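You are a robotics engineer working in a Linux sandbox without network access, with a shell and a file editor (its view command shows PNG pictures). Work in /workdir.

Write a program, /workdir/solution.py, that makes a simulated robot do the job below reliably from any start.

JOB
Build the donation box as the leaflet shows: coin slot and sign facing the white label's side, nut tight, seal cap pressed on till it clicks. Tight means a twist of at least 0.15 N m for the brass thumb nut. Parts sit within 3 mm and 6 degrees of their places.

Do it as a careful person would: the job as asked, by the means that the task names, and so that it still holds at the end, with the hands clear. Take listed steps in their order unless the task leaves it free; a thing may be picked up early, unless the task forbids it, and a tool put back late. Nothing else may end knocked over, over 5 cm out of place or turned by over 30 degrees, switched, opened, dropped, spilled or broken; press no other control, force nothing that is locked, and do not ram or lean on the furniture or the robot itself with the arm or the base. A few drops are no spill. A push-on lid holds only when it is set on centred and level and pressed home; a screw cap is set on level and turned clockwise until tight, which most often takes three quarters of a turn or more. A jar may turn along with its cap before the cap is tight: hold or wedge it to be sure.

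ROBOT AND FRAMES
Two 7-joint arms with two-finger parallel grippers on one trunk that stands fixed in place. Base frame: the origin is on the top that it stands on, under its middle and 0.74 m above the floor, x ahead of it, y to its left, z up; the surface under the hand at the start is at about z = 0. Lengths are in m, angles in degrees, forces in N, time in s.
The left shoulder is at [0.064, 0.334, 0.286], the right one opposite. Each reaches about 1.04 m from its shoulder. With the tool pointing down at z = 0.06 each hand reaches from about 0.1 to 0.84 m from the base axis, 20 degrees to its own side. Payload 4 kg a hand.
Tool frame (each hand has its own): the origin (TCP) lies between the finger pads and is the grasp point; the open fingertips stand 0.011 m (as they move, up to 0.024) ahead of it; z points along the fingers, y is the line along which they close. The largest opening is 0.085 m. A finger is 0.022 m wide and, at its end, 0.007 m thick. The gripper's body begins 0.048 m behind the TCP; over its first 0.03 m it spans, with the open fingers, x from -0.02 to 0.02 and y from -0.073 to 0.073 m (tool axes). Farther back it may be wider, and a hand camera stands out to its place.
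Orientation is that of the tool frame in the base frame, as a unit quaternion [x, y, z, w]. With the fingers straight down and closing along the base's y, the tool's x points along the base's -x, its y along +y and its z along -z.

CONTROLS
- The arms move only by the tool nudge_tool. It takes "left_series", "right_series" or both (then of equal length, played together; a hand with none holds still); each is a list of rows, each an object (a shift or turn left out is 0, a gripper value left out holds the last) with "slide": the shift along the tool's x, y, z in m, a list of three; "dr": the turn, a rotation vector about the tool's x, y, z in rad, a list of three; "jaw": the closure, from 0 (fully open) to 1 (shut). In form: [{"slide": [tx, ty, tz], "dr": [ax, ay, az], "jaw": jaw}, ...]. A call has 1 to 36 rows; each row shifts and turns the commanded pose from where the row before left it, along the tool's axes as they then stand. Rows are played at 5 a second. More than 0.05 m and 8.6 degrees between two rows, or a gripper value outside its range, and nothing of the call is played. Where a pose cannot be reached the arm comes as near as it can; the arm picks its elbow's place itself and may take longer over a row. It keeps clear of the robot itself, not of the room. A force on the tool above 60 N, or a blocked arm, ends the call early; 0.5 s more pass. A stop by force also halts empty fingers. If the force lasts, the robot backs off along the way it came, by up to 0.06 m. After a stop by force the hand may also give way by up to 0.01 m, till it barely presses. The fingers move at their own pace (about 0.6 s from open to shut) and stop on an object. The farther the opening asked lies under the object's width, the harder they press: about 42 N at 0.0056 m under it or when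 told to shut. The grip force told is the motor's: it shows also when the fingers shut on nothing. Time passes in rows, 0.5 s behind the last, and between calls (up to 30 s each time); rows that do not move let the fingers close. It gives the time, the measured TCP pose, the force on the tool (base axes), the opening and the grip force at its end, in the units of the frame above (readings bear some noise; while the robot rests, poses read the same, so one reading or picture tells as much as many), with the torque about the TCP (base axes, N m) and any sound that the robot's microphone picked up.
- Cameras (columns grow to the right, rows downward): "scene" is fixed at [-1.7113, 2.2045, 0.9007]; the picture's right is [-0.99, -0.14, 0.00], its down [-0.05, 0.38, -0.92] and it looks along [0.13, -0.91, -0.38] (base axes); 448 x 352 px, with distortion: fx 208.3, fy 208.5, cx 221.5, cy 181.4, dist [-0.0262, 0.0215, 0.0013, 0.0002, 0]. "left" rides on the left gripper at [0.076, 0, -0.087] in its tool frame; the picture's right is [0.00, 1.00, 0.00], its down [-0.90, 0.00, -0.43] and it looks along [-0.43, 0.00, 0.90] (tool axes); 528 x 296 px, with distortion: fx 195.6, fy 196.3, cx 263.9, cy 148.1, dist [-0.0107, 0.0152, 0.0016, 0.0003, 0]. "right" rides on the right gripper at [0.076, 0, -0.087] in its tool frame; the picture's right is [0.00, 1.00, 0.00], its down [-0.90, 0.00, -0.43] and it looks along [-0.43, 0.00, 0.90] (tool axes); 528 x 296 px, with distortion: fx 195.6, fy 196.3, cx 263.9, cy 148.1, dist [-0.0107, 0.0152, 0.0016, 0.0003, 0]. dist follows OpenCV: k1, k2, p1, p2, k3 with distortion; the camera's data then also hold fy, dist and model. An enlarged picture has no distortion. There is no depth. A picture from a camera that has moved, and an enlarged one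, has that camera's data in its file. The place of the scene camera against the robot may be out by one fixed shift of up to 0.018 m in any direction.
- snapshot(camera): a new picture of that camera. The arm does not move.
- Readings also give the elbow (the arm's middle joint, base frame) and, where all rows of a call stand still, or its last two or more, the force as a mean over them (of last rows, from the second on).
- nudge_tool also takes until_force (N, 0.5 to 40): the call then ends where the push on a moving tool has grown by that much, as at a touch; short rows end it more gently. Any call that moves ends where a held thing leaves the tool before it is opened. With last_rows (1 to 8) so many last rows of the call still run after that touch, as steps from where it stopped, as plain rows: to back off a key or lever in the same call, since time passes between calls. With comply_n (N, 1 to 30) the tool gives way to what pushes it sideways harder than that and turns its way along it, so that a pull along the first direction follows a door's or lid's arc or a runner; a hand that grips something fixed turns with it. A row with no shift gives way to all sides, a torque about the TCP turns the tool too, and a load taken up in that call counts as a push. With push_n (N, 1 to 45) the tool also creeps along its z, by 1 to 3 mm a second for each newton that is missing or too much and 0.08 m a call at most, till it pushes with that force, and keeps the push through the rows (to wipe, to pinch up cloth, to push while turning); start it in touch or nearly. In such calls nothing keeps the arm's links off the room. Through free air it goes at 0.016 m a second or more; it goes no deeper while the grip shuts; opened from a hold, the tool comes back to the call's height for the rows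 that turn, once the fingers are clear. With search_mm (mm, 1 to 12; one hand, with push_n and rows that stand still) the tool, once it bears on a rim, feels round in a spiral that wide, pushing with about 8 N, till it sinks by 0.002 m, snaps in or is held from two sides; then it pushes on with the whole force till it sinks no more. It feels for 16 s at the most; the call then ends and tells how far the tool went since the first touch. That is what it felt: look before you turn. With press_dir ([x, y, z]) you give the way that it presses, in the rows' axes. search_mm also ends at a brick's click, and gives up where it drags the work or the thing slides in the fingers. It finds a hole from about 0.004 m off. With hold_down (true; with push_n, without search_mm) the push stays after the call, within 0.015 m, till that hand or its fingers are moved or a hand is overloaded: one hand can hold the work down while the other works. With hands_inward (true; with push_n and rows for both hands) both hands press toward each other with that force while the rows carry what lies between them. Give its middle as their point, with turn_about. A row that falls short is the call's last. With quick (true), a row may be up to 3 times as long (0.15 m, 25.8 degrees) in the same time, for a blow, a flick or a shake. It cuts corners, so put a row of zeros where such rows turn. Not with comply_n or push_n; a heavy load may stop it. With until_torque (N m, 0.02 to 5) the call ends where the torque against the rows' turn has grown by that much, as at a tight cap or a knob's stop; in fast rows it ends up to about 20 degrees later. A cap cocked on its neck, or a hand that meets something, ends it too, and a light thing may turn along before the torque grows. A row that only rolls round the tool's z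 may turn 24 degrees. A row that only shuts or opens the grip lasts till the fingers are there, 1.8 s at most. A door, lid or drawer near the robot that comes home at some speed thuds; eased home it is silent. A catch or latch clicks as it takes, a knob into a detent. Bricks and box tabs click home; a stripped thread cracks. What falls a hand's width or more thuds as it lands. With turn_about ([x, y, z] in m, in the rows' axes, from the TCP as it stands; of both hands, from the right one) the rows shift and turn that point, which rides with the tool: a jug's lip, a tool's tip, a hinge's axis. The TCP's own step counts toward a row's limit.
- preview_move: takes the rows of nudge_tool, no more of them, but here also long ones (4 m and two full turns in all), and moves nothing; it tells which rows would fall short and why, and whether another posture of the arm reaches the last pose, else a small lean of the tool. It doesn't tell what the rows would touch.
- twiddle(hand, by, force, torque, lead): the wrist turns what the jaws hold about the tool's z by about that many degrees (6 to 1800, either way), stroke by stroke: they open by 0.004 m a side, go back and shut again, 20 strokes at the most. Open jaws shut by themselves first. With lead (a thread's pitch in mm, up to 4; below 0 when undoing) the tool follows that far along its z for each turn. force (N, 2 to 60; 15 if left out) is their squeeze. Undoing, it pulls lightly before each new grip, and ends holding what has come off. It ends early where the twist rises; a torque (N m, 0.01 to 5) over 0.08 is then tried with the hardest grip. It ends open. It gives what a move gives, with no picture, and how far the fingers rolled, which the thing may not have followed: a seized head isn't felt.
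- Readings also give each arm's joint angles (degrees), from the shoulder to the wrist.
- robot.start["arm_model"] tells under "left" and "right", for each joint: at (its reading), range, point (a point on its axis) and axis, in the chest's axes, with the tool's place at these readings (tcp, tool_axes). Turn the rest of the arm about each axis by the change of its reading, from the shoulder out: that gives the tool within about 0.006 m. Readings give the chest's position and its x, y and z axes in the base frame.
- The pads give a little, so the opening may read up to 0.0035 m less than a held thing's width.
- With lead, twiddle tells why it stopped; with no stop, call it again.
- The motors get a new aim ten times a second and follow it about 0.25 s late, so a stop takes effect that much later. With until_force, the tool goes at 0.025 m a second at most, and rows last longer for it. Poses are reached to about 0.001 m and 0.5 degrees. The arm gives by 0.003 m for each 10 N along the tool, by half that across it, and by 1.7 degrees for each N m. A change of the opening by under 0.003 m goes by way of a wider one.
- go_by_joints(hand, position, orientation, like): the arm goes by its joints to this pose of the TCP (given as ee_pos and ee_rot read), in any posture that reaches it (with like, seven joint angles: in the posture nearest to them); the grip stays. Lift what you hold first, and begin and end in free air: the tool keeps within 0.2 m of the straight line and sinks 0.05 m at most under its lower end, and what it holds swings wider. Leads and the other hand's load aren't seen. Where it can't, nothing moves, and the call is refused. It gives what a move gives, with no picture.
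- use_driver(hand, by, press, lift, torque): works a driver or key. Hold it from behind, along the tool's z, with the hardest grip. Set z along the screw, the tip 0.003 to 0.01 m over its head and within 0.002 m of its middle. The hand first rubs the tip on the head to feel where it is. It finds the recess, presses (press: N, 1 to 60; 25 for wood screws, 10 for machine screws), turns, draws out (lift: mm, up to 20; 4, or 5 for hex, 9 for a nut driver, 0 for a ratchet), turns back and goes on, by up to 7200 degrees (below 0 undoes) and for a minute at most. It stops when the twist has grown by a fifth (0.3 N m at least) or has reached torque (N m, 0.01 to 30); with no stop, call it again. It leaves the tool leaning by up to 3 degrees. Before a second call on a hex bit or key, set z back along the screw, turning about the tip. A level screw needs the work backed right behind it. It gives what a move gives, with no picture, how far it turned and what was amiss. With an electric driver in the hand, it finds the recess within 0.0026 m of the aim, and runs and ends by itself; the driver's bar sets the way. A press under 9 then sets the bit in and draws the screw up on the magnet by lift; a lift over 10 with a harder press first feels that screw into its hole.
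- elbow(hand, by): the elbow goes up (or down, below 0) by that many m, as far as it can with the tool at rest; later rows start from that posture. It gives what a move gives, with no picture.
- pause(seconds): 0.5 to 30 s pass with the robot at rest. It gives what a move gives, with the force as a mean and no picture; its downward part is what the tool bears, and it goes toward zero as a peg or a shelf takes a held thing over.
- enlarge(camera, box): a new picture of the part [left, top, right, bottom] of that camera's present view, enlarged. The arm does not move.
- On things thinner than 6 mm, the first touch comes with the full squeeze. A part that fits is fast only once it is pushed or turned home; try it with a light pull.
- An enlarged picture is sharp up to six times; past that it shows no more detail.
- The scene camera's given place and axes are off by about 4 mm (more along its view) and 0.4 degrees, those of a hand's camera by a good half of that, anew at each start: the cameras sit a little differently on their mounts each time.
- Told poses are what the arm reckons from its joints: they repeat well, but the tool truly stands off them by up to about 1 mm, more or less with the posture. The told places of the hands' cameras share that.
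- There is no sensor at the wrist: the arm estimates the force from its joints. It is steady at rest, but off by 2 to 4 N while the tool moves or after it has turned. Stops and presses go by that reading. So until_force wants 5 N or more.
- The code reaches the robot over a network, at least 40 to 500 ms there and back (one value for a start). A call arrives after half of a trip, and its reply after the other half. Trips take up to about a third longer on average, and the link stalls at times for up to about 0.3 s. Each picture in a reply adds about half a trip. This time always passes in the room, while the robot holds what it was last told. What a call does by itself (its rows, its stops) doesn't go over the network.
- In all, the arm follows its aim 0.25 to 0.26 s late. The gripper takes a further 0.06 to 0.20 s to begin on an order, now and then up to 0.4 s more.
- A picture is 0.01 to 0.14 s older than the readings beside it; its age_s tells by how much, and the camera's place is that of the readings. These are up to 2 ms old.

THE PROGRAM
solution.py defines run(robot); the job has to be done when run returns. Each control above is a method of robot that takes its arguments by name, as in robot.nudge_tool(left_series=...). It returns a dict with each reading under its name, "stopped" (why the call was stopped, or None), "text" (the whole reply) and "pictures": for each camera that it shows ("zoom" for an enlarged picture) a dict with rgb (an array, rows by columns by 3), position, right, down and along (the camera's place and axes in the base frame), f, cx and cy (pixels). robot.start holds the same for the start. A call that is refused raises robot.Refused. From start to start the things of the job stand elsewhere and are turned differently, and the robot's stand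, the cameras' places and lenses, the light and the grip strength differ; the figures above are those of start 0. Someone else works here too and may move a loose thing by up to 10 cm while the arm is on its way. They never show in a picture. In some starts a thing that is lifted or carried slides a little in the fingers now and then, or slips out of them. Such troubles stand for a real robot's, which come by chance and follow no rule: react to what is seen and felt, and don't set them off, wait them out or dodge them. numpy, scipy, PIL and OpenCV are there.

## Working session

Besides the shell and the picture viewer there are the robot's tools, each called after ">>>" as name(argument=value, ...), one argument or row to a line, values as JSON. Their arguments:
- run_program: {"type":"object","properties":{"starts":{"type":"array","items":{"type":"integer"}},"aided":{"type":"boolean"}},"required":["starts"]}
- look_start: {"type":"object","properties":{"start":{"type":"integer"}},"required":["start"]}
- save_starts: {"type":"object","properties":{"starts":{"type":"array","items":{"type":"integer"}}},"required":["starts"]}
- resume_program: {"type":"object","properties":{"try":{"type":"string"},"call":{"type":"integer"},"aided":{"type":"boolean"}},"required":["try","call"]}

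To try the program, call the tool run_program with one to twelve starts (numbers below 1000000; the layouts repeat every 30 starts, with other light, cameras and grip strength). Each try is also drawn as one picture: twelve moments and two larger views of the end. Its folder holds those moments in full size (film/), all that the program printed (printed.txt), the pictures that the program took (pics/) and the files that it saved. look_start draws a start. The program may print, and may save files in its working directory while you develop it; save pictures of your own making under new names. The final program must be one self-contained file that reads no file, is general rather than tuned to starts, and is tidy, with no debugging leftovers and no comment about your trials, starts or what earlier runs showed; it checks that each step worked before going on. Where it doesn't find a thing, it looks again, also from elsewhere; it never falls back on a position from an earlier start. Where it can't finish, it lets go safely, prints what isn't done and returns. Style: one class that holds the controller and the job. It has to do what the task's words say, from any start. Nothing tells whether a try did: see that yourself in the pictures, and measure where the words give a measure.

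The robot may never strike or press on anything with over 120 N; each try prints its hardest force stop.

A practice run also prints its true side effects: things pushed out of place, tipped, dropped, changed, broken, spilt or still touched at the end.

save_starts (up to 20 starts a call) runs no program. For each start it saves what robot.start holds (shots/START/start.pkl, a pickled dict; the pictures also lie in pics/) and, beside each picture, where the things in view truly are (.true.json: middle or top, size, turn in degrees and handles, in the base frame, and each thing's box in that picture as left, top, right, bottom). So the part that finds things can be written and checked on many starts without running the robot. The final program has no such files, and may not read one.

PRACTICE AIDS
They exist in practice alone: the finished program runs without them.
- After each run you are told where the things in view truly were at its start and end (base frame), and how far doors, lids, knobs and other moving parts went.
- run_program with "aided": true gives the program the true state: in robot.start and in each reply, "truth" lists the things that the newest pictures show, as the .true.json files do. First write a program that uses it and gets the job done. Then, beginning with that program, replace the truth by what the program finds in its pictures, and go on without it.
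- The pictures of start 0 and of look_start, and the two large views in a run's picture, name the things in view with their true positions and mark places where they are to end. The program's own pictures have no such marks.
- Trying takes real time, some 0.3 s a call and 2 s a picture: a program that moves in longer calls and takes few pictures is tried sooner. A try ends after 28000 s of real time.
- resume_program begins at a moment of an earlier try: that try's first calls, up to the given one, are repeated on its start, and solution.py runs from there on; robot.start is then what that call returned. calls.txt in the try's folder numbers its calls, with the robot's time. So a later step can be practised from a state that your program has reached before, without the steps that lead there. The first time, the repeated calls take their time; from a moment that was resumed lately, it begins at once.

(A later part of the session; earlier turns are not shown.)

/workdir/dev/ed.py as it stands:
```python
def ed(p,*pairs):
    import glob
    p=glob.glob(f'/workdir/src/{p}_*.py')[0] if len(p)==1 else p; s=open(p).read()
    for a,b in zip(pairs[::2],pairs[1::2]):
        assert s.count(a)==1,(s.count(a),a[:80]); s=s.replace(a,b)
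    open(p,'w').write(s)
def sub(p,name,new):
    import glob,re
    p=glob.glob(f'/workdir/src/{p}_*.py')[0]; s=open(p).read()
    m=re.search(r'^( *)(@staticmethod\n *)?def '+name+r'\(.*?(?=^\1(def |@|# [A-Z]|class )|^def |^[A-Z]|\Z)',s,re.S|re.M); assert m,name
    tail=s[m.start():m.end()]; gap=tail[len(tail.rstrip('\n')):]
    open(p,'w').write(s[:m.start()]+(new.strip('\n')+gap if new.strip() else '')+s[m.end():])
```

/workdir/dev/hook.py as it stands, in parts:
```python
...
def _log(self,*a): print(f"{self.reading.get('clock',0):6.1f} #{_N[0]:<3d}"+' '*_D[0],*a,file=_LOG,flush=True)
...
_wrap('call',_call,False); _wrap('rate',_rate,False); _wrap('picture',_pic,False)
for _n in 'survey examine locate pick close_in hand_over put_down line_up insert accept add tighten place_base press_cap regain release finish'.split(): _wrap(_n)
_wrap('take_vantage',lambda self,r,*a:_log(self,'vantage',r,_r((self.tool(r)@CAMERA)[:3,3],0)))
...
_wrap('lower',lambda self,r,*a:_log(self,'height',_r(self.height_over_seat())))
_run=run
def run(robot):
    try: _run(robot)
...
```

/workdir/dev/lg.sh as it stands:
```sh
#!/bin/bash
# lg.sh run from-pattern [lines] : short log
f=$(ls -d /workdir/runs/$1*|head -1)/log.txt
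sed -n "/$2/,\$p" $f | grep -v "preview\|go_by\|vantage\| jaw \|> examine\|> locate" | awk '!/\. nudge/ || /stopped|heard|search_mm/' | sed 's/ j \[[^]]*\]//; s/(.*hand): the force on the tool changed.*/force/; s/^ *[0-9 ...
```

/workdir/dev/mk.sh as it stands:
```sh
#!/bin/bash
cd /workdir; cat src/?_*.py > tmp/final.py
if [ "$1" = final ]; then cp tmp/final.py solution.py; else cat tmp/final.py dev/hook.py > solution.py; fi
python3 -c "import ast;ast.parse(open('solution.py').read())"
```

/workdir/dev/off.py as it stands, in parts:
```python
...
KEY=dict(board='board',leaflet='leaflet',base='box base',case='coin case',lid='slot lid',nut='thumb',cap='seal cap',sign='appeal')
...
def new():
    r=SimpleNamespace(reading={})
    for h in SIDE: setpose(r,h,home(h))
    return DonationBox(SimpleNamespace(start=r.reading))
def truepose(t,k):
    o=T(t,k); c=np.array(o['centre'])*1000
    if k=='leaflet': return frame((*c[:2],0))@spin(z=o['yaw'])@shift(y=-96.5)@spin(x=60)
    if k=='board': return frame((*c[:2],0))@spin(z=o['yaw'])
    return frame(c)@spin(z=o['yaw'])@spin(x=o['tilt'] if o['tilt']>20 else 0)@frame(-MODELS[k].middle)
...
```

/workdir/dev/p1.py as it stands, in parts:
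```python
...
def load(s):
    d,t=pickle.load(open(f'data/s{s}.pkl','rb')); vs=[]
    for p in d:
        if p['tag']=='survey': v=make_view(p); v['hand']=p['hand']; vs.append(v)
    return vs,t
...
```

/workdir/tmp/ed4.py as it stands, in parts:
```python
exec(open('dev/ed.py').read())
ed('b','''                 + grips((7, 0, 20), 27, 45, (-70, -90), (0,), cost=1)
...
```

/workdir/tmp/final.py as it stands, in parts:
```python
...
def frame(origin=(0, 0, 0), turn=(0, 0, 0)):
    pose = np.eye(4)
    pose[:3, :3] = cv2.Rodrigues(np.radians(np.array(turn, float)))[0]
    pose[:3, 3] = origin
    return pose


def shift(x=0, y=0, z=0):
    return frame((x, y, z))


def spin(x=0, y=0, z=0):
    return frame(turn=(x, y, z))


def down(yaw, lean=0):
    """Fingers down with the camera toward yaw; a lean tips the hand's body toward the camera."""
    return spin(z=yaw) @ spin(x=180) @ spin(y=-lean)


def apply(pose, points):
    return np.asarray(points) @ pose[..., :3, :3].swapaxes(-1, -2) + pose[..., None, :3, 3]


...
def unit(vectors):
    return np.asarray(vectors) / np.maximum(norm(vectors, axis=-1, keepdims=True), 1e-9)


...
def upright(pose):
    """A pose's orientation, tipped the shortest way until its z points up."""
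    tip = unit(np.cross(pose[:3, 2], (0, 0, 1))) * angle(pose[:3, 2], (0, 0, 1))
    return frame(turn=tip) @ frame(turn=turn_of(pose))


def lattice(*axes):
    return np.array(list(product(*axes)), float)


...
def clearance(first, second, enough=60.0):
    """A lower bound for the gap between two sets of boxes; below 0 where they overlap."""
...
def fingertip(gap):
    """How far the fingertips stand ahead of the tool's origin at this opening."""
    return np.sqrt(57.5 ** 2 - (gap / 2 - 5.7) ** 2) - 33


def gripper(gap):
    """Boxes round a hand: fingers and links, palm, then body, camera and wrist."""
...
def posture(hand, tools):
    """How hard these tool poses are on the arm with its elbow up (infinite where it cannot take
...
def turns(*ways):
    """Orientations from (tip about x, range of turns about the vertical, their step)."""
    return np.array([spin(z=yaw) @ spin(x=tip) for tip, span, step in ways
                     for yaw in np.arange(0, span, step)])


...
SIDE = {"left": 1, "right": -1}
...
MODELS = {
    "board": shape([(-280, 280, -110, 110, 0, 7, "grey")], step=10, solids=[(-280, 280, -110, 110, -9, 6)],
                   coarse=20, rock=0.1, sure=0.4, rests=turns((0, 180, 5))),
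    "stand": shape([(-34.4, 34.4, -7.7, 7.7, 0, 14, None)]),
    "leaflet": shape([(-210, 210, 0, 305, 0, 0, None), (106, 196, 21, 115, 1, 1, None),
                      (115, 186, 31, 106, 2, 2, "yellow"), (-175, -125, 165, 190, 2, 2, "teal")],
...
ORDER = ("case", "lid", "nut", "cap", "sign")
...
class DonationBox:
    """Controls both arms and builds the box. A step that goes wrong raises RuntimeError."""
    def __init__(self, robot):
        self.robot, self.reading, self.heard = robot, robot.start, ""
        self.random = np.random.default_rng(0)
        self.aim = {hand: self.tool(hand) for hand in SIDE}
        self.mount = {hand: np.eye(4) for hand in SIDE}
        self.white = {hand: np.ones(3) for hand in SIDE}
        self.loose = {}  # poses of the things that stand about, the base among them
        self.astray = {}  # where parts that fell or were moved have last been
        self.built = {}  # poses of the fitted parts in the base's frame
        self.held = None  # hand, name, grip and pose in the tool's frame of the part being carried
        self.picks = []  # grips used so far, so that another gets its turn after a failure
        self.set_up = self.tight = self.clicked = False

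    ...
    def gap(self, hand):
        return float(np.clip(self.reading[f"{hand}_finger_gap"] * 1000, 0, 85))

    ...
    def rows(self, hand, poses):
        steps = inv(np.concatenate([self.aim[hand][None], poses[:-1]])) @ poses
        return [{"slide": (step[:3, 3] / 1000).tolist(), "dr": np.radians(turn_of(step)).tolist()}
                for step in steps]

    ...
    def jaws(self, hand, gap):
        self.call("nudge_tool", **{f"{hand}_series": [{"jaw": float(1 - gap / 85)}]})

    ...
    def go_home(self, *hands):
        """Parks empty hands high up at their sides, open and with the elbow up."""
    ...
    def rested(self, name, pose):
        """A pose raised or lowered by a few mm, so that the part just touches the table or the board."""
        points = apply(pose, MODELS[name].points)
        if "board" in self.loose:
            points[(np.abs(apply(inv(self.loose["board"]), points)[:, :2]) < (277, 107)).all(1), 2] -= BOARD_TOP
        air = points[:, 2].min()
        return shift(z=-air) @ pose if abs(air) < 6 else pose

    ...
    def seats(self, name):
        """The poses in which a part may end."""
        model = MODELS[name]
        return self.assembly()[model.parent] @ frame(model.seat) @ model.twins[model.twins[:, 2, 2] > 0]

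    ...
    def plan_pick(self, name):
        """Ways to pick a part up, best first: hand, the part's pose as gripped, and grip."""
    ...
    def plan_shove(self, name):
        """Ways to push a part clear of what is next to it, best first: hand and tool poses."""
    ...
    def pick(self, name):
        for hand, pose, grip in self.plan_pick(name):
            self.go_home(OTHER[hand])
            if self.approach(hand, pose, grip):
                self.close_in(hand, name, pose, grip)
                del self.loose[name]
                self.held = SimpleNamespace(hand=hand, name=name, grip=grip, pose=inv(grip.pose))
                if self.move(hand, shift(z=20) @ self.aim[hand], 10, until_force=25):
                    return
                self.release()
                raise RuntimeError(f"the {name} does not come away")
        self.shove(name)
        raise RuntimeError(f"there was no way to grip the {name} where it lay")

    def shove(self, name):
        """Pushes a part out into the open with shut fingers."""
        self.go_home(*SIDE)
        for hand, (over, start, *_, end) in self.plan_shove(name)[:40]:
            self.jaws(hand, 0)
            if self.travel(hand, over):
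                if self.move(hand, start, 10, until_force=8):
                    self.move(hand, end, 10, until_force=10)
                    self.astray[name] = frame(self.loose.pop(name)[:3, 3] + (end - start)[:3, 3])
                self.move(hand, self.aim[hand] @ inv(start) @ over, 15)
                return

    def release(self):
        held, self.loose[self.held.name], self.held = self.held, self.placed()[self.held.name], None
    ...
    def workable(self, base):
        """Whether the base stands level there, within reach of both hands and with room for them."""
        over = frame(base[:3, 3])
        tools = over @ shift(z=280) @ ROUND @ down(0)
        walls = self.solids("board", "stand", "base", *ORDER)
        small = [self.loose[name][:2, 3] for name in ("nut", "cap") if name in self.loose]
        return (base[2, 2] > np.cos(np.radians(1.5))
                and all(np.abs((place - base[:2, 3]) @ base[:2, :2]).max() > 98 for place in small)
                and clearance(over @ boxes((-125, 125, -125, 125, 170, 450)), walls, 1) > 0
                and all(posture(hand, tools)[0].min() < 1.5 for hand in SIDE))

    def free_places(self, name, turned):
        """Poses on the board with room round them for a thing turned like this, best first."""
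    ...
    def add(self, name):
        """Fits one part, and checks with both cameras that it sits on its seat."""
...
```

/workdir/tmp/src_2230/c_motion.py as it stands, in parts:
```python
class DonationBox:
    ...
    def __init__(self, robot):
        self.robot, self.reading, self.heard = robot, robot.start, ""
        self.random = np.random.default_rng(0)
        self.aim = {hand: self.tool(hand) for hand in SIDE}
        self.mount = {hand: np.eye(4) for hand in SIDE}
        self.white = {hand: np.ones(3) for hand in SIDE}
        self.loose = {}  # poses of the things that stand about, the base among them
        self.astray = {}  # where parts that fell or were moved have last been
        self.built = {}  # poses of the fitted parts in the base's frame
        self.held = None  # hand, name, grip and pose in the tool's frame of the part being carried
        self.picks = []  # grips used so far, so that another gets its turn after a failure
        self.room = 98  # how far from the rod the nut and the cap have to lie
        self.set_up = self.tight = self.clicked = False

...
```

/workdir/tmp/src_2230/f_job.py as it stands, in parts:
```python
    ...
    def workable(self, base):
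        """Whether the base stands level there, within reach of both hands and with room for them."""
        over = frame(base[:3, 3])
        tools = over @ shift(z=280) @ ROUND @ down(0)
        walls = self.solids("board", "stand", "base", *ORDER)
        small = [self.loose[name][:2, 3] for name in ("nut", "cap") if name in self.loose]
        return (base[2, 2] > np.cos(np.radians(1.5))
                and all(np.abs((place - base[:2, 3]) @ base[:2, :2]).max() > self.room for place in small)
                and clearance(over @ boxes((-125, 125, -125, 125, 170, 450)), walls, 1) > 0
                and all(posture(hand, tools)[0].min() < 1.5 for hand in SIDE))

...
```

```bash
cd /workdir; grep -n "def plan_shove" -A22 src/f_job.py; ps aux | grep python | head
```

```text
73:    def plan_shove(self, name):
74-        """Ways to push a part clear of what is next to it, best first: hand and tool poses."""
75-        model, pose, options = MODELS[name], self.loose[name], []
76-        solids, middle = pose @ model.solids, apply(pose, [model.middle])[0]
77-        others, fingers = self.solids(name, "board"), gripper(0)
78-        things = np.concatenate([others, self.ground()])
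79-        tips = np.array([down(yaw, lean) for yaw, lean in lattice(range(0, 360, 30), (0, -25, 25, -45, 45))])
80-        for way in turns((0, 360, 15))[:, :3, 0]:
81-            slides = np.array([frame(way * distance) for distance in np.linspace(0, 50 + model.size, 5)])
82-            if clearance(slides[:, None] @ solids, things, 1) < min(clearance(solids, things, 1), 0) - 2:
83-                continue
84-            merit = clearance(slides[-1] @ solids, others) / 8 + way @ unit((380, 0, 0) - middle)
85-            behind = middle + way * (((apply(pose, model.points) - middle) @ way).min() - 16) - (0, 0, 2)
86-            for start in frame(behind) @ tips @ shift(z=-fingertip(0)):
87-                run = np.array([start @ shift(z=-60), *(slides @ start)])
88-                room = min(clearance(run[:, None] @ fingers, others, 8), clearance(start @ fingers, solids, 8))
89-                if room > 0.5 and clearance(run[:, None] @ fingers, self.ground(), 1) > 0:
90-                    options += [(posture(hand, run)[0].max() - room / 4 - merit, hand, run) for hand in SIDE]
91-        return [(hand, run) for cost, hand, run in sorted(options, key=lambda item: item[0]) if cost < np.inf]
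92-
93-    # Handling parts
94-
95-    def approach(self, hand, pose, grip):
agent    12554  0.0  0.0   4320  2676 ?        S    23:40   0:00 grep python
```

```bash
cd /workdir; cat > dev/t2.py <<'E'
exec(open('dev/off.py').read())
t=pickle.load(open(f'data/s14.pkl','rb'))[1]; J=new()
J.loose={k:truepose(t,k) for k in KEY}; J.loose['stand']=J.loose['sign']
J.loose['base']=J.free_places('base',upright(J.loose['base']))[0]
for k in ORDER[:3]: J.loose.pop(k); J.built[k]=inv(J.loose['base'])@J.seats(k)[0]@shift(z=-7*(k=='nut'))
m=MODELS['cap']; rng=np.random.default_rng(0)
for rel in ((-1,-78),(0,70),(70,10),(-72,30),(66,66)):
  for tip in (90,180):
    p=J.loose['base']@shift(*rel)@spin(z=rng.uniform(0,360))@spin(x=tip)@frame(-m.middle); p[2,3]-=apply(p,m.points)[:,2].min()-3.5; p=J.rested('cap',p); J.loose['cap']=p
    o=J.plan_shove('cap'); print(rel,tip,p[:3,3],len(list(J.plan_pick('cap'))),len(o), [(h,r[1][:3,2]) for h,r in o[:1]])
print(J.loose['base'], J.loose['leaflet'][:3,3])
E
python3 dev/t2.py
```

```text
(-1, -78) 90 [ 277.63 -196.46   15.98] 0 1 [('left', array([ 0.42,  0.  , -0.91]))]
(-1, -78) 180 [ 277.27 -187.46   25.  ] 0 1 [('left', array([ 0.42,  0.  , -0.91]))]
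(0, 70) 90 [391.   -79.65  15.98] 4 14 [('left', array([-0.35, -0.61, -0.71]))]
(0, 70) 180 [386.19 -87.26  25.  ] 1 9 [('left', array([-0.37, -0.21, -0.91]))]
(70, 10) 90 [ 398.26 -183.07   15.98] 0 0 []
(70, 10) 180 [ 390.05 -179.37   25.  ] 0 0 []
(-72, 30) 90 [306.49 -70.78  15.98] 0 17 [('right', array([ 0.37, -0.21, -0.91]))]
(-72, 30) 180 [307.84 -61.88  25.  ] 2 12 [('right', array([ 0.37, -0.21, -0.91]))]
(66, 66) 90 [ 423.61 -145.95   15.98] 0 19 [('right', array([-0.35,  0.61, -0.71]))]
(66, 66) 180 [ 428.28 -138.26   25.  ] 2 11 [('right', array([-0.35,  0.61, -0.71]))]
[[   0.68    0.73    0.    335.  ]
 [  -0.73    0.68    0.   -135.  ]
 [   0.      0.      1.      7.  ]
 [   0.      0.      0.      1.  ]] [493.69  52.9    0.  ]
```

```bash
cd /workdir; python3 - <<'E'
exec(open('dev/ed.py').read())
sub('f','plan_shove','''
    def plan_shove(self, name):
        """Ways to push a part clear of what is next to it, best first: hand and tool poses."""
        model, pose, options = MODELS[name], self.loose[name], []
        solids, middle = pose @ model.solids, apply(pose, [model.middle])[0]
        points, others = apply(pose, model.points) - middle, self.solids(name, "board")
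        ground, fingers = self.ground(), gripper(0)
        things = np.concatenate([others, ground])
        tips = [(down(yaw, lean), max(-2, points[:, 2].min() + 2.5 + abs(lean) / 5))
                for yaw, lean in lattice(range(0, 360, 20), (0, -25, 25, -42, 42))]
        for way, length in product(turns((0, 360, 15))[:, :3, 0], (0.6, 1)):
            slides = np.array([frame(way * far) for far in np.linspace(0, length * (60 + model.size), 5)])
            if clearance(slides[:, None] @ solids, things, 1) < min(clearance(solids, things, 1), 0) - 2:
                continue
            merit = clearance(slides[-1] @ solids, others) / 8 + way @ unit((380, 0, 0) - middle) + 3 * length
            behind = middle + way * ((points @ way).min() - 16)
            for turned, height in tips:
                start = frame(behind + (0, 0, height)) @ turned @ shift(z=-fingertip(0))
                run = np.array([start @ shift(z=-60), *(slides @ start)])
                room = clearance(run[:, None] @ fingers, others, 8)
                if (room > 0.5 and clearance(run[:2, None] @ fingers, solids, 1) > 0.5
                        and clearance(run[:, None] @ fingers, ground, 1) > 0):
                    options += [(posture(hand, run)[0].max() - room / 4 - merit, hand, run) for hand in SIDE]
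        return [(hand, run) for cost, hand, run in sorted(options, key=lambda item: item[0]) if cost < np.inf]
''')
ed('f','''        self.shove(name)
        raise''','''        if not self.shove(name):
            self.set_up, self.room = False, self.room + 35
        raise''',
'''        """Pushes a part out into the open with shut fingers."""
        self.go_home(*SIDE)
        for hand, (over, start, *_, end) in self.plan_shove(name)[:40]:
            self.jaws(hand, 0)
''','''        """Pushes a part out into the open with shut fingers, and tells whether there was a way to."""
        self.go_home(*SIDE)
        for hand, (over, start, *_, end) in self.plan_shove(name)[:60]:
            if self.gap(hand) > 2:
                self.jaws(hand, 0)
''',
'''@ over, 15)
                return
''','''@ over, 15)
                return True
        return False
''','> 98 for place','> self.room for place')
ed('c','''        self.set_up = self.tight''','''        self.room = 98  # how far from the rod the nut and the cap have to lie
        self.set_up = self.tight''')
ed('dev/hook.py','>1700','>1800','regain release finish','regain release finish shove','_run=run\n','''_play=DonationBox.play; _dropped={'base'}; _rng=np.random.default_rng(); FORCE=0.45
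def _p(self,hand,rows,**o):
    if FORCE and self.held and self.held.hand==hand and len(rows)>8 and not o and self.held.name not in _dropped:
        _dropped.add(self.held.name)
        if _rng.random()<FORCE:
            i=int(_rng.integers(3,min(len(rows),33)-2)); rows=rows[:i+3]; rows[i]['jaw']=1-self.held.grip.opening/85; _log(self,'FORCED DROP',self.held.name,i)
    return _play(self,hand,rows,**o)
DonationBox.play=_p
_run=run
''')
E
python3 dev/t2.py | head -10; dev/mk.sh
```

```text
(-1, -78) 90 [ 277.63 -196.46   15.98] 0 12 [('left', array([ 0.42,  0.  , -0.91]))]
(-1, -78) 180 [ 277.27 -187.46   25.  ] 0 11 [('left', array([ 0.42,  0.  , -0.91]))]
(0, 70) 90 [391.   -79.65  15.98] 4 37 [('left', array([-0.33, -0.58, -0.74]))]
(0, 70) 180 [386.19 -87.26  25.  ] 1 29 [('left', array([-0.32, -0.27, -0.91]))]
(70, 10) 90 [ 398.26 -183.07   15.98] 0 0 []
(70, 10) 180 [ 390.05 -179.37   25.  ] 0 0 []
(-72, 30) 90 [306.49 -70.78  15.98] 0 69 [('right', array([ 0.51, -0.43, -0.74]))]
(-72, 30) 180 [307.84 -61.88  25.  ] 2 51 [('right', array([ 0.51, -0.43, -0.74]))]
(66, 66) 90 [ 423.61 -145.95   15.98] 0 96 [('right', array([-0.51,  0.43, -0.74]))]
(66, 66) 180 [ 428.28 -138.26   25.  ] 2 87 [('right', array([-0.32,  0.27, -0.91]))]
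```

>>> run_program(
  starts=[1,2,8,12,15,16,27],
  aided=true,
)

```text
start 1: the program ran to its end; ended at 1364 s after 525 calls; force stops 0; side effects: none; picture: runs/032_start1/film.png
truly, at the start (base frame, m): donation box base middle [0.119, -0.049, 0.093], turned 88.0 degrees; clear coin case middle [0.305, 0.042, 0.062], turned -84.0 degrees; coin slot lid middle [0.243, -0.306, 0.02], turned 100.0 degrees; appeal sign middle [0.335, -0.29, 0.055], turned -90.0 degrees; donation box leaflet middle [0.544, 0.159, 0.133], turned -92.0 degrees; grey work board middle [0.285, -0.09, 0.011], turned -90.0 degrees; sponge middle [0.76, -0.15, 0.076]
truly, at the end (base frame, m): donation box base middle [0.314, -0.12, 0.096], turned 92.0 degrees; clear coin case middle [0.314, -0.12, 0.086], turned -88.0 degrees; coin slot lid middle [0.338, -0.243, 0.045], turned 118.0 degrees; appeal sign middle [0.338, -0.325, 0.06], turned -97.0 degrees; brass thumb nut middle [0.143, 0.189, 0.013], turned 46.0 degrees; red seal cap middle [0.146, 0.065, 0.009], turned 96.0 degrees
Setback: the lid has left the fingers.
Setback: there was no way to grip the lid where it lay.
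Setback: there was no way to grip the lid where it lay.
Setback: there was no way to grip the lid where it lay.
Setback: there was no way to grip the lid where it lay.
Setback: there was no way to grip the lid where it lay.
Setback: there was no way to grip the lid where it lay.
Setback: there was no way to grip the lid where it lay.
Setback: there was no way to grip the lid where it lay.
Setback: there was no way to grip the lid where it lay.
Setback: there was no way to grip the lid where it lay.
Setback: there was no way to grip the lid where it lay.
Setback: there was no way to grip the lid where it lay.
Setback: there was no way to grip the lid where it lay.
Setback: there was no way to grip the lid where it lay.
Setback: there was no way to grip the lid where it lay.
Setback: there was no way to grip the lid where it lay.
Setback: there was no way to grip the lid where it lay.
Setback: there was no way to grip the lid where it lay.
Setback: there was no way to grip the lid where it lay.
Not done: the base is not set up; the lid is not fitted; the nut is not fitted; the nut is not tight; the cap is not fitted; the sign is not fitted.

start 2: the program ran to its end; ended at 1560 s after 681 calls; force stops 0; side effects: box lid was dropped, not set down; box case was dropped, not set down; picture: runs/032_start2/film.png
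truly, at the start (base frame, m): donation box base middle [0.41, 0.05, 0.096], turned -180.0 degrees; clear coin case middle [0.615, 0.177, 0.059], turned 35.0 degrees; coin slot lid middle [0.471, 0.183, 0.013], turned 2.0 degrees; appeal sign middle [0.21, -0.035, 0.055], turned -180.0 degrees; brass thumb nut middle [0.362, 0.141, 0.013], turned -78.0 degrees; red seal cap middle [0.645, 0.005, 0.016], turned 90.0 degrees; grey work board middle [0.41, 0.015, 0.011], turned -180.0 degrees; donation box leaflet middle [0.694, -0.266, 0.133], turned -176.0 degrees; sponge middle [0.35, -0.46, 0.076]
truly, at the end (base frame, m): donation box base middle [0.379, 0.002, 0.096], turned -180.0 degrees; clear coin case middle [0.379, 0.001, 0.086], turned 0.0 degrees; coin slot lid middle [0.379, 0.001, 0.147], turned -180.0 degrees; appeal sign middle [0.272, -0.032, 0.057], turned 180.0 degrees; brass thumb nut middle [0.379, 0.002, 0.16], turned -144.0 degrees; red seal cap middle [0.379, 0.002, 0.184], turned 41.0 degrees; candlestick middle [0.2, -0.56, 0.138], turned 90.0 degrees; battery middle [0.36, -0.538, 0.085], turned 157.0 degrees; battery middle [0.36, -0.574, 0.085], turned 121.0 degrees; sponge middle [0.35, -0.46, 0.076]; battery middle [0.4, -0.538, 0.085], turned 133.0 degrees; battery middle [0.4, -0.574, 0.085], turned 124.0 degrees; battery middle [0.36, -0.61, 0.085], turned 109.0 degrees; battery middle [0.4, -0.61, 0.085], turned 147.0 degrees; china owl middle [0.17, -0.69, 0.114], turned 90.0 degrees; book middle [0.028, -0.552, 0.126], turned -177.0 degrees
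truly, parts that move: battery tester contact slider slides from 0 (shut) to 13 (open) mm: -0 at the start, -0 to -0 on the way, -0 at the end
Setback: the case is not where it was.
Setback: the case has left the fingers.
Setback: the lid has left the fingers.
Setback: the box is not where it was.
Setback: the sign has left the fingers.
Stopping: the sign is nowhere to be seen.
Not done: the sign is not fitted.

start 8: the program ran to its end; ended at 1801 s after 686 calls; force stops 0; side effects: none; picture: runs/032_start8/film.png
truly, at the start (base frame, m): donation box base middle [0.25, -0.04, 0.096], turned -90.0 degrees; clear coin case middle [0.117, 0.15, 0.055], turned -178.0 degrees; coin slot lid middle [0.24, -0.175, 0.02], turned 0.0 degrees; appeal sign middle [0.335, -0.24, 0.055], turned -90.0 degrees; brass thumb nut middle [0.465, -0.099, 0.013], turned 158.0 degrees; donation box leaflet middle [0.573, 0.213, 0.133], turned -91.0 degrees; grey work board middle [0.285, -0.04, 0.011], turned -90.0 degrees; sponge middle [0.76, -0.1, 0.076]
truly, at the end (base frame, m): donation box base middle [0.318, 0.006, 0.096], turned -90.0 degrees; clear coin case middle [0.318, 0.006, 0.086], turned 180.0 degrees; coin slot lid middle [0.318, 0.006, 0.147], turned -90.0 degrees; appeal sign middle [0.335, -0.24, 0.055], turned -90.0 degrees; brass thumb nut middle [0.318, 0.006, 0.16], turned 54.0 degrees; red seal cap middle [0.036, 0.039, 0.01], turned 132.0 degrees
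Setback: the case has left the fingers.
Setback: the nut has left the fingers.
Setback: the cap has left the fingers.
Setback: there was no way to grip the cap where it lay.
Setback: there was no way to grip the cap where it lay.
Setback: there was no way to grip the cap where it lay.
Setback: there was no way to grip the cap where it lay.
Setback: there was no way to grip the cap where it lay.
Setback: there was no way to grip the cap where it lay.
Setback: there was no way to grip the cap where it lay.
Setback: there was no way to grip the cap where it lay.
Setback: there was no way to grip the cap where it lay.
Setback: there was no way to grip the cap where it lay.
Setback: there was no way to grip the cap where it lay.
Setback: there was no way to grip the cap where it lay.
Setback: there was no way to grip the cap where it lay.
py", line 563, in go_home
    self.call("go_by_joints", hand=hand, position=(home[:3, 3] / 1000).tolist(), like=PARKED_JOINTS,
    ~~~~~~~~~^^^^^^^^^^^^^^^^^^^^^^^^^^^^^^^^^^^^^^^^^^^^^^^^^^^^^^^^^^^^^^^^^^^^^^^^^^^^^^^^^^^^^^^
              orientation=Rotation.from_matrix(home[:3, :3]).as_quat().tolist())
              ^^^^^^^^^^^^^^^^^^^^^^^^^^^^^^^^^^^^^^^^^^^^^^^^^^^^^^^^^^^^^^^^^^
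  File "solution.py", line 1554, in g
    if after: after(self,r,*a,**k)
              ~~~~~^^^^^^^^^^^^^^^
  File "solution.py", line 1559, in _call
    if r.get('clock',0)>1800: raise SystemError('dev time limit')
                              ^^^^^^^^^^^^^^^^^^^^^^^^^^^^^^^^^^^
SystemError: dev time limit

start 12: the program ran to its end; ended at 789 s after 360 calls; force stops 0; side effects: none; picture: runs/032_start12/film.png
truly, at the start (base frame, m): donation box base middle [0.474, 0.167, 0.093], turned 177.0 degrees; clear coin case middle [0.644, 0.148, 0.06], turned -10.0 degrees; coin slot lid middle [0.26, 0.057, 0.02], turned -164.0 degrees; appeal sign middle [0.31, -0.035, 0.055], turned -180.0 degrees; brass thumb nut middle [0.764, 0.164, 0.013], turned -114.0 degrees; red seal cap middle [0.745, 0.005, 0.016], turned 90.0 degrees; grey work board middle [0.51, 0.015, 0.011], turned -180.0 degrees; donation box leaflet middle [0.653, -0.264, 0.133], turned 179.0 degrees
truly, at the end (base frame, m): donation box base middle [0.479, -0.03, 0.096], turned 177.0 degrees; clear coin case middle [0.479, -0.03, 0.086], turned -4.0 degrees; coin slot lid middle [0.478, -0.03, 0.147], turned 176.0 degrees; appeal sign middle [0.476, -0.062, 0.195], turned 176.0 degrees; brass thumb nut middle [0.479, -0.03, 0.16], turned 149.0 degrees; red seal cap middle [0.479, -0.03, 0.184], turned 91.0 degrees; candlestick middle [0.3, -0.56, 0.138], turned 90.0 degrees; book middle [0.128, -0.552, 0.126], turned -177.0 degrees; china owl middle [0.27, -0.69, 0.114], turned 90.0 degrees; book middle [0.129, -0.546, 0.102], turned 178.0 degrees; battery middle [0.46, -0.538, 0.085], turned 157.0 degrees; sponge middle [0.45, -0.46, 0.076]; battery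 middle [0.46, -0.574, 0.085], turned 121.0 degrees; battery middle [0.46, -0.61, 0.085], turned 109.0 degrees; battery middle [0.5, -0.538, 0.085], turned 133.0 degrees; battery middle [0.5, -0.574, 0.085], turned 124.0 degrees
truly, parts that move: battery tester contact slider slides from 0 (shut) to 13 (open) mm: -0 at the start, -0 to -0 on the way, -0 at the end
Setback: the lid has left the fingers.
The donation box is built.

start 15: the program ran to its end; ended at 633 s after 313 calls; force stops 0; side effects: none; picture: runs/032_start15/film.png
truly, at the start (base frame, m): donation box base middle [0.51, 0.05, 0.096], turned -180.0 degrees; clear coin case middle [0.652, 0.181, 0.055], turned 122.0 degrees; coin slot lid middle [0.287, 0.033, 0.02], turned -87.0 degrees; appeal sign middle [0.31, -0.035, 0.055], turned -180.0 degrees; brass thumb nut middle [0.567, -0.121, 0.013], turned 32.0 degrees; red seal cap middle [0.572, 0.143, 0.009], turned 155.0 degrees; sponge middle [0.45, -0.46, 0.076]; grey work board middle [0.51, 0.015, 0.011], turned -180.0 degrees; battery middle [0.46, -0.538, 0.085], turned 157.0 degrees; battery middle [0.5, -0.538, 0.085], turned 133.0 degrees; candlestick middle [0.3, -0.56, 0.138], turned 90.0 degrees
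truly, at the end (base frame, m): donation box base middle [0.479, 0.012, 0.096], turned -180.0 degrees; clear coin case middle [0.48, 0.012, 0.086], turned 90.0 degrees; coin slot lid middle [0.479, 0.012, 0.147], turned 180.0 degrees; appeal sign middle [0.31, -0.035, 0.055], turned -180.0 degrees; brass thumb nut middle [0.389, -0.209, 0.013], turned -141.0 degrees; red seal cap middle [0.572, 0.143, 0.009], turned 155.0 degrees; candlestick middle [0.3, -0.56, 0.138], turned 90.0 degrees; book middle [0.128, -0.552, 0.126], turned -177.0 degrees; china owl middle [0.27, -0.69, 0.114], turned 90.0 degrees; book middle [0.129, -0.546, 0.102], turned 178.0 degrees; battery middle [0.46, -0.538, 0.085], turned 157.0 degrees; sponge middle [0.45, -0.46, 0.076]; battery middle [0.46, -0.574, 0.085], turned 121.0 degrees; battery middle [0.46, -0.61, 0.085], turned 109.0 degrees; battery middle [0.5, -0.538, 0.085], turned 133.0 degrees; battery middle [0.5, -0.574, 0.085], turned 124.0 degrees
truly, parts that move: battery tester contact slider slides from 0 (shut) to 13 (open) mm: -0 at the start, -0 to -0 on the way, -0 at the end
Setback: the nut has left the fingers.
Stopping: the nut is nowhere to be seen.
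Not done: the nut is not fitted; the nut is not tight; the cap is not fitted; the sign is not fitted.

start 16: the program ran to its end; ended at 1007 s after 469 calls; force stops 0; side effects: none; picture: runs/032_start16/film.png
truly, at the start (base frame, m): donation box base middle [0.51, 0.05, 0.096], turned -180.0 degrees; clear coin case middle [0.642, -0.005, 0.062], turned -174.0 degrees; coin slot lid middle [0.299, 0.079, 0.02], turned -177.0 degrees; appeal sign middle [0.31, -0.035, 0.055], turned -180.0 degrees; brass thumb nut middle [0.767, 0.182, 0.013], turned -18.0 degrees; red seal cap middle [0.586, -0.112, 0.009], turned 41.0 degrees; grey work board middle [0.51, 0.015, 0.011], turned -180.0 degrees
truly, at the end (base frame, m): donation box base middle [0.51, 0.05, 0.096], turned -180.0 degrees; clear coin case middle [0.51, 0.05, 0.086], turned 90.0 degrees; coin slot lid middle [0.51, 0.05, 0.147], turned -180.0 degrees; appeal sign middle [0.51, 0.019, 0.195], turned -180.0 degrees; brass thumb nut middle [0.51, 0.05, 0.16], turned -90.0 degrees; red seal cap middle [0.51, 0.05, 0.184], turned -55.0 degrees; candlestick middle [0.3, -0.56, 0.138], turned 90.0 degrees; book middle [0.128, -0.552, 0.126], turned -177.0 degrees; china owl middle [0.27, -0.69, 0.114], turned 90.0 degrees; book middle [0.129, -0.546, 0.102], turned 178.0 degrees; battery middle [0.46, -0.538, 0.085], turned 157.0 degrees; sponge middle [0.45, -0.46, 0.076]; battery middle [0.46, -0.574, 0.085], turned 121.0 degrees; battery middle [0.46, -0.61, 0.085], turned 109.0 degrees; battery middle [0.5, -0.538, 0.085], turned 133.0 degrees; battery middle [0.5, -0.574, 0.085], turned 124.0 degrees
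truly, parts that move: battery tester contact slider slides from 0 (shut) to 13 (open) mm: -0 at the start, -0 to -0 on the way, -0 at the end
Setback: the case has left the fingers.
Setback: the lid has left the fingers.
Setback: the sign does not sit on its seat.
The donation box is built.

start 27: the program ran to its end; ended at 1048 s after 436 calls; force stops 0; side effects: none; picture: runs/032_start27/film.png
truly, at the start (base frame, m): donation box base middle [0.481, 0.166, 0.093], turned 169.0 degrees; clear coin case middle [0.667, 0.168, 0.055], turned -89.0 degrees; coin slot lid middle [0.208, 0.047, 0.02], turned 171.0 degrees; appeal sign middle [0.21, -0.035, 0.055], turned -180.0 degrees; brass thumb nut middle [0.593, 0.151, 0.013], turned -99.0 degrees; red seal cap middle [0.459, -0.125, 0.009], turned 37.0 degrees; grey work board middle [0.41, 0.015, 0.011], turned -180.0 degrees; donation box leaflet middle [0.607, -0.26, 0.133], turned 177.0 degrees
truly, at the end (base frame, m): donation box base middle [0.395, 0.03, 0.096], turned 169.0 degrees; clear coin case middle [0.395, 0.03, 0.086], turned 79.0 degrees; coin slot lid middle [0.395, 0.03, 0.147], turned 169.0 degrees; appeal sign middle [0.389, -0.002, 0.195], turned 169.0 degrees; brass thumb nut middle [0.395, 0.03, 0.16], turned 133.0 degrees; red seal cap middle [0.395, 0.03, 0.184], turned 22.0 degrees; candlestick middle [0.2, -0.56, 0.138], turned 90.0 degrees; battery middle [0.36, -0.538, 0.085], turned 157.0 degrees; battery middle [0.36, -0.574, 0.085], turned 121.0 degrees; sponge middle [0.35, -0.46, 0.076]; battery middle [0.4, -0.538, 0.085], turned 133.0 degrees; battery middle [0.4, -0.574, 0.085], turned 124.0 degrees; battery middle [0.36, -0.61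, 0.085], turned 109.0 degrees; battery middle [0.4, -0.61, 0.085], turned 147.0 degrees; china owl middle [0.17, -0.69, 0.114], turned 90.0 degrees; book middle [0.028, -0.552, 0.126], turned -177.0 degrees
Setback: the case has left the fingers.
Setback: the case has slid too far in the fingers.
The donation box is built.
```

```bash
cd /workdir; grep -H "FORCED\|left the tool" runs/032*/log.txt | sed 's/ j \[[^]]*\]//' | cut -c6-170; echo; W=220 dev/lg.sh 032_start15 "FORCED\|left the tool" 24; echo;  W=220 dev/lg.sh 032_start2 "add sign" 40
```

```text
032_start1/log.txt: 314.3 #143   FORCED DROP lid 14
032_start12/log.txt: 242.2 #127   FORCED DROP lid 7
032_start15/log.txt: 346.4 #179   FORCED DROP nut 10
032_start16/log.txt: 149.0 #71    FORCED DROP case 10
032_start16/log.txt: 300.9 #153   FORCED DROP lid 4
032_start2/log.txt: 264.2 #131   FORCED DROP case 12
032_start2/log.txt: 447.9 #218   FORCED DROP lid 20
032_start2/log.txt:1214.8 #541   FORCED DROP sign 9
032_start27/log.txt: 196.0 #90    FORCED DROP case 5
032_start8/log.txt: 205.4 #94    FORCED DROP case 17
032_start8/log.txt: 452.0 #216   FORCED DROP nut 13
032_start8/log.txt: 888.9 #358   FORCED DROP cap 15

#179 FORCED DROP nut 10
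#180 . nudge r 13 [488.3,-4.2,260.1] F [0,0,-2] heard: thud
#181 !! insert the nut has left the fingers
#181 > regain 1
#190 rate base+case+lid e0.60 c0.94 m0.45 s1.3 =1.21 at[478,12,97] t0.0 ERR[-0.9,0.5,0.7] y0.1 t0.0
#192 > add nut
#205 search nut 4 50 e0.49 c0.93 m0.00 s0.5 =0.87 at[474,10,135] t73.2 ERR[85.5,218.6,121.8] y0.5 t-16.8 | 0.80(95) 0.77(39) 0.81(34) 0.76(31) 0.73(106) 3s
#205 search nut 4 720 e0.44 c0.98 m0.00 s2.3 =0.93 at[454,-16,153] t76.2 ERR[65.4,193,139.6] y-0.4 t-13.8 | 0.90(84) 0.88(178) 0.85(119) 0.87(52) 0.84(39) 0.84(96) 0.82(69) 0.82(110) 0.43(138) 7s
#211 search nut 2 50 e0.46 c0.92 m0.00 s0.2 =0.40 at[478,12,132] t65.3 ERR[88.6,221.4,119.1] y-0.5 t-24.7 | 0.80(41) 0.67(112) 0.66(124) 0.65(38) 0.62(116) 1s
#211 search nut 2 720 e0.31 c0.98 m0.00 s2.0 =0.80 BAD at[451,1,162] t78.9 ERR[62.4,209.8,148.9] y0.5 t-11.1 | 0.78(91) 0.77(96) 0.73(57) 0.73(59) 0.72(113) 0.72(49) 0.69(103) 0.69(138) 0.69(40) 3s
#211 rate nut e0.30 c0.97 m0.00 s1.9 =0.79 BAD at[452,-23,155] t76.3 ERR[62.9,185.6,142.2] y0.2 t-13.7
#214 search nut 3 50 e0.28 c0.95 m0.00 s0.6 =0.76 BAD at[476,9,137] t66.3 ERR[86.9,217.7,124.4] y-0.3 t-23.7 | 0.72(17) 0.70(25) 0.69(152) 0.67(86) 0.66(67) 2s
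#214 search nut 3 720 e0.32 c0.96 m0.00 s2.8 =0.80 BAD at[469,1,165] t59.3 ERR[80,210.1,152.3] y-0.3 t-30.7 | 0.76(179) 0.74(14) 0.73(39) 0.72(140) 0.71(124) 0.71(52) 0.71(34) 0.70(111) 0.68(105) 6s
#214 rate nut e0.55 c0.70 m0.00 s0.2 =0.34 at[479,14,129] t62.4 ERR[89.6,223.1,115.8] y0.3 t-27.6
#217 search nut 4 50 e0.29 c0.96 m0.00 s0.8 =0.77 BAD at[475,9,137] t71.4 ERR[85.9,218.2,124.4] y-0.1 t-18.6 | 0.70(20) 0.70(25) 0.68(152) 0.68(59) 0.67(140) 3s
#217 search nut 4 720 e0.33 c0.97 m0.00 s1.0 =0.82 BAD at[477,11,135] t56.7 ERR[87.7,219.7,122.2] y-0.3 t-33.3 | 0.73(70) 0.72(32) 0.71(47) 0.70(23) 0.69(76) 0.69(111) 0.69(104) 0.68(66) 0.68(48) 8s
#217 rate nut e0.00 c0.70 m0.00 s0.0 =0.00 BAD at[481,15,126] t63.4 ERR[92.2,224.1,113.1] y0.2 t-26.6
#223 search nut 2 50 e0.36 c0.96 m0.00 s0.7 =0.84 BAD at[474,19,139] t62.0 ERR[85.2,227.6,125.7] y0.3 t-28.0 | 0.74(58) 0.71(58) 0.70(142) 0.70(26) 0.68(97) 1s
#223 search nut 2 720 e0.38 c0.97 m0.00 s1.4 =0.87 BAD at[478,-7,152] t64.4 ERR[88.6,202,139.4] y-0.2 t-25.6 | 0.80(179) 0.74(43) 0.73(76) 0.72(24) 0.69(87) 0.69(129) 0.69(133) 0.68(43) 0.68(41) 4s
#223 rate nut e0.36 c0.90 m0.00 s0.2 =0.26 BAD at[475,8,132] t69.1 ERR[86,217.5,119.1] y-0.2 t-20.9
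#223 > survey
#263 search nut 12 50 e0.45 c0.93 m0.00 s8.9 =0.91 at[447,8,154] t97.3 ERR[57.7,216.8,140.6] y-0.2 t7.3 | 0.89(121) 0.85(29) 0.84(137) 0.82(159) 0.82(135) 9s
#270 search nut 2 50 e0.24 c0.98 m0.00 s1.8 =0.73 BAD at[448,8,150] t5.3 ERR[59.2,216.9,137.4] y-0.1 t-84.7 | 0.73(87) 0.73(66) 0.70(71) 0.69(64) 0.69(65) 2s
#270 search nut 2 720 e0.27 c0.94 m0.00 s2.0 =0.74 BAD at[458,-8,171] t116.1 ERR[68.6,201.5,158.4] y0.3 t26.1 | 0.74(46) 0.73(66) 0.73(172) 0.73(16) 0.72(128) 0.72(95) 0.71(60) 0.69(175) 0.68(78) 4s

#524 > add sign
#530 search sign 2 108 e0.76 c0.91 m0.34 s1.8 =1.32 at[210,-35,55] t0.3 ERR[-0.2,-0.4,-0.4] y0.1 t0.3 | 1.24(180) 0.73(178) 0.72(91) 0.71(68) 0.70(136) 1s
#530 rate sign e0.77 c0.91 m0.34 s1.8 =1.32 at[210,-35,55] t0.3 ERR[-0.1,-0.4,-0.2] y0.1 t0.3
#530 > pick sign
#535 approach right True lean 0.0 grip [-0,-0,96] [0,0,-1]
#535 > close_in right sign
#536 rate sign e0.92 c0.70 m0.00 s0.9 =1.27 at[211,-36,55] t0.1 ERR[0.8,-1.1,-0] y0.0 t0.1
#540 > insert
#541 FORCED DROP sign 9
#543 !! insert the sign has left the fingers
#543 > regain 1
#552 rate base+case+lid+nut+cap e0.59 c0.84 m0.44 s1.2 =1.14 at[379,1,97] t0.0 ERR[-0.1,-0.6,0.6] y1.1 t0.0
#554 > add sign
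#567 search sign 4 108 e0.43 c1.00 m0.00 s3.4 =0.93 BAD at[509,-143,3] t91.5 ERR[236.9,-110.5,-54.5] y0.0 t30.5 | 0.80(240) 0.78(181) 0.76(214) 0.75(331) 0.75(93) 11s
#567 search sign 4 1440 e0.32 c1.00 m0.00 s4.0 =0.82 BAD at[328,-117,-1] t90.5 ERR[55.9,-85,-58.3] y-179.4 t29.5 | 0.81(81) 0.80(179) 0.79(40) 0.78(180) 0.77(180) 0.77(179) 0.76(179) 0.76(179) 0.72(127) 53s
#574 search sign 2 108 e0.37 c1.00 m0.00 s1.5 =0.87 BAD at[539,-142,0] t89.3 ERR[267.5,-110.4,-57] y-0.0 t28.3 | 0.87(29) 0.82(179) 0.71(93) 0.69(95) 0.65(51) 1s
#574 search sign 2 1440 e0.68 c0.99 m0.00 s1.9 =1.18 at[527,-128,39] t136.3 ERR[254.6,-95.7,-18.5] y2.2 t75.3 | 1.17(180) 1.16(40) 1.15(93) 1.15(91) 1.15(90) 1.12(180) 1.12(89) 0.83(180) 0.83(125) 5s
#574 rate sign e0.38 c1.00 m0.00 s1.7 =0.88 BAD at[509,-143,1] t88.2 ERR[236.6,-111.1,-56] y-0.0 t27.2
#577 search sign 3 108 e0.36 c1.00 m0.00 s2.1 =0.85 BAD at[556,-143,-0] t90.1 ERR[283.7,-110.7,-57.5] y0.0 t29.1 | 0.84(180) 0.84(46) 0.82(180) 0.70(90) 0.68(95) 1s
#577 search sign 3 1440 e0.57 c0.99 m0.00 s2.8 =1.06 at[549,-128,37] t136.5 ERR[277.3,-96.4,-19.8] y1.4 t75.5 | 1.02(180) 1.02(33) 1.00(92) 0.99(90) 0.99(90) 0.98(88) 0.97(103) 0.84(56) 0.68(101) 5s
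#577 rate sign e0.56 c0.96 m0.00 s2.9 =1.04 at[527,-128,39] t136.3 ERR[254.7,-95.6,-17.9] y2.1 t75.3
#580 search sign 4 108 e0.37 c1.00 m0.00 s2.9 =0.87 BAD at[575,-143,1] t91.8 ERR[303,-111.3,-55.8] y-0.0 t30.8 | 0.85(58) 0.82(180) 0.81(180) 0.72(91) 0.72(90) 2s
#580 search sign 4 1440 e0.48 c1.00 m0.00 s3.9 =0.98 at[518,-129,40] t136.4 ERR[246.4,-97.5,-17.2] y2.1 t75.4 | 0.94(93) 0.94(88) 0.94(87) 0.91(180) 0.86(48) 0.85(177) 0.85(47) 0.85(177) 0.75(95) 6s
#580 rate sign e0.51 c1.00 m0.00 s3.8 =1.00 at[552,-129,38] t136.6 ERR[280.4,-96.8,-19.3] y1.2 t75.6
#583 search sign 5 108 e0.37 c1.00 m0.00 s3.9 =0.87 BAD at[547,-143,1] t90.4 ERR[275.2,-111.3,-55.5] y-0.0 t29.4 | 0.84(36) 0.83(180) 0.82(180) 0.76(90) 0.71(90) 3s
#583 search sign 5 1440 e0.46 c1.00 m0.00 s4.5 =0.96 BAD at[578,-133,42] t136.5 ERR[306.3,-101.3,-14.8] y2.4 t75.5 | 0.93(63) 0.90(93) 0.89(88) 0.87(59) 0.87(180) 0.86(87) 0.84(45) 0.83(176) 0.75(94) 8s
#583 rate sign e0.45 c1.00 m0.00 s4.8 =0.95 BAD at[555,-128,39] t136.4 ERR[282.9,-96.1,-18.2] y0.2 t75.4
#589 search sign 2 108 e0.32 c1.00 m0.00 s2.0 =0.82 BAD at[304,-118,0] t92.2 ERR[31.7,-86.1,-56.8] y-180.0 t31.2 | 0.81(42) 0.77(180) 0.76(180) 0.70(90) 0.69(90) 1s
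#589 search sign 2 1440 e0.59 c0.99 m0.00 s1.9 =1.09 at[321,-125,36] t86.7 ERR[49.4,-92.6,-21.4] y96.2 t25.7 | 1.08(138) 1.04(150) 1.03(179) 0.98(149) 0.81(101) 0.78(43) 0.82(97) 0.77(148) 0.77(103) 3s
#589 rate sign e0.31 c1.00 m0.00 s2.0 =0.81 BAD at[328,-117,-1] t89.7 ERR[56,-85.5,-58.1] y180.0 t28.7
#592 search sign 3 108 e0.34 c1.00 m0.00 s2.9 =0.84 BAD at[292,-117,-0] t89.9 ERR[20.1,-85.4,-57.3] y179.9 t28.9 | 0.83(36) 0.79(180) 0.79(180) 0.70(90) 0.70(90) 1s
#592 search sign 3 1440 e0.53 c0.82 m-0.15 s2.4 =0.90 at[292,-90,49] t177.2 ERR[20.3,-57.9,-8.4] y-0.2 t116.2 | 0.89(180) 0.86(37) 0.84(180) 0.83(180) 0.79(91) 0.79(92) 0.79(91) 0.72(107) 0.70(121) 4s
#592 rate sign e0.46 c1.00 m0.00 s2.9 =0.96 BAD at[321,-125,37] t89.3 ERR[48.6,-93.4,-20] y91.0 t28.3
#596 search sign 4 108 e0.46 c0.99 m0.00 s3.0 =0.96 BAD at[280,-55,11] t87.7 ERR[8.4,-23.3,-46.1] y-179.0 t26.7 | 0.96(179) 0.83(63) 0.78(92) 0.74(100) 0.71(32) 2s
#596 search sign 4 1440 e0.52 c0.77 m0.00 s3.2 =0.91 at[298,-92,51] t173.7 ERR[25.6,-60,-5.8] y179.8 t112.7 | 1.03(132) 0.95(180) 0.89(87) 0.86(88) 0.85(84) 0.79(120) 0.74(125) 0.70(180) 0.68(95) 5s
#596 rate sign e0.48 c0.75 m-0.33 s3.4 =0.75 BAD at[296,-90,50] t178.9 ERR[23.9,-57.9,-7.4] y-0.1 t117.9
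#599 search sign 5 108 e0.42 c0.97 m0.00 s3.7 =0.90 BAD at[287,-71,4] t90.7 ERR[14.5,-39.2,-52.8] y-0.1 t29.7 | 0.82(180) 0.80(180) 0.79(166) 0.73(79) 0.70(145) 2s
#599 search sign 5 1440 e0.44 c1.00 m0.00 s4.8 =0.94 BAD at[307,-118,30] t42.1 ERR[35,-85.9,-26.6] y-178.5 t-18.9 | 0.82(46) 0.81(62) 0.80(60) 0.79(57) 0.78(100) 0.77(178) 0.76(91) 0.72(99) 0.63(102) 7s
#599 rate sign e0.45 c0.78 m-0.35 s4.3 =0.73 BAD at[300,-92,51] t173.7 ERR[28.2,-59.9,-6.2] y179.8 t112.7
#599 > survey
```

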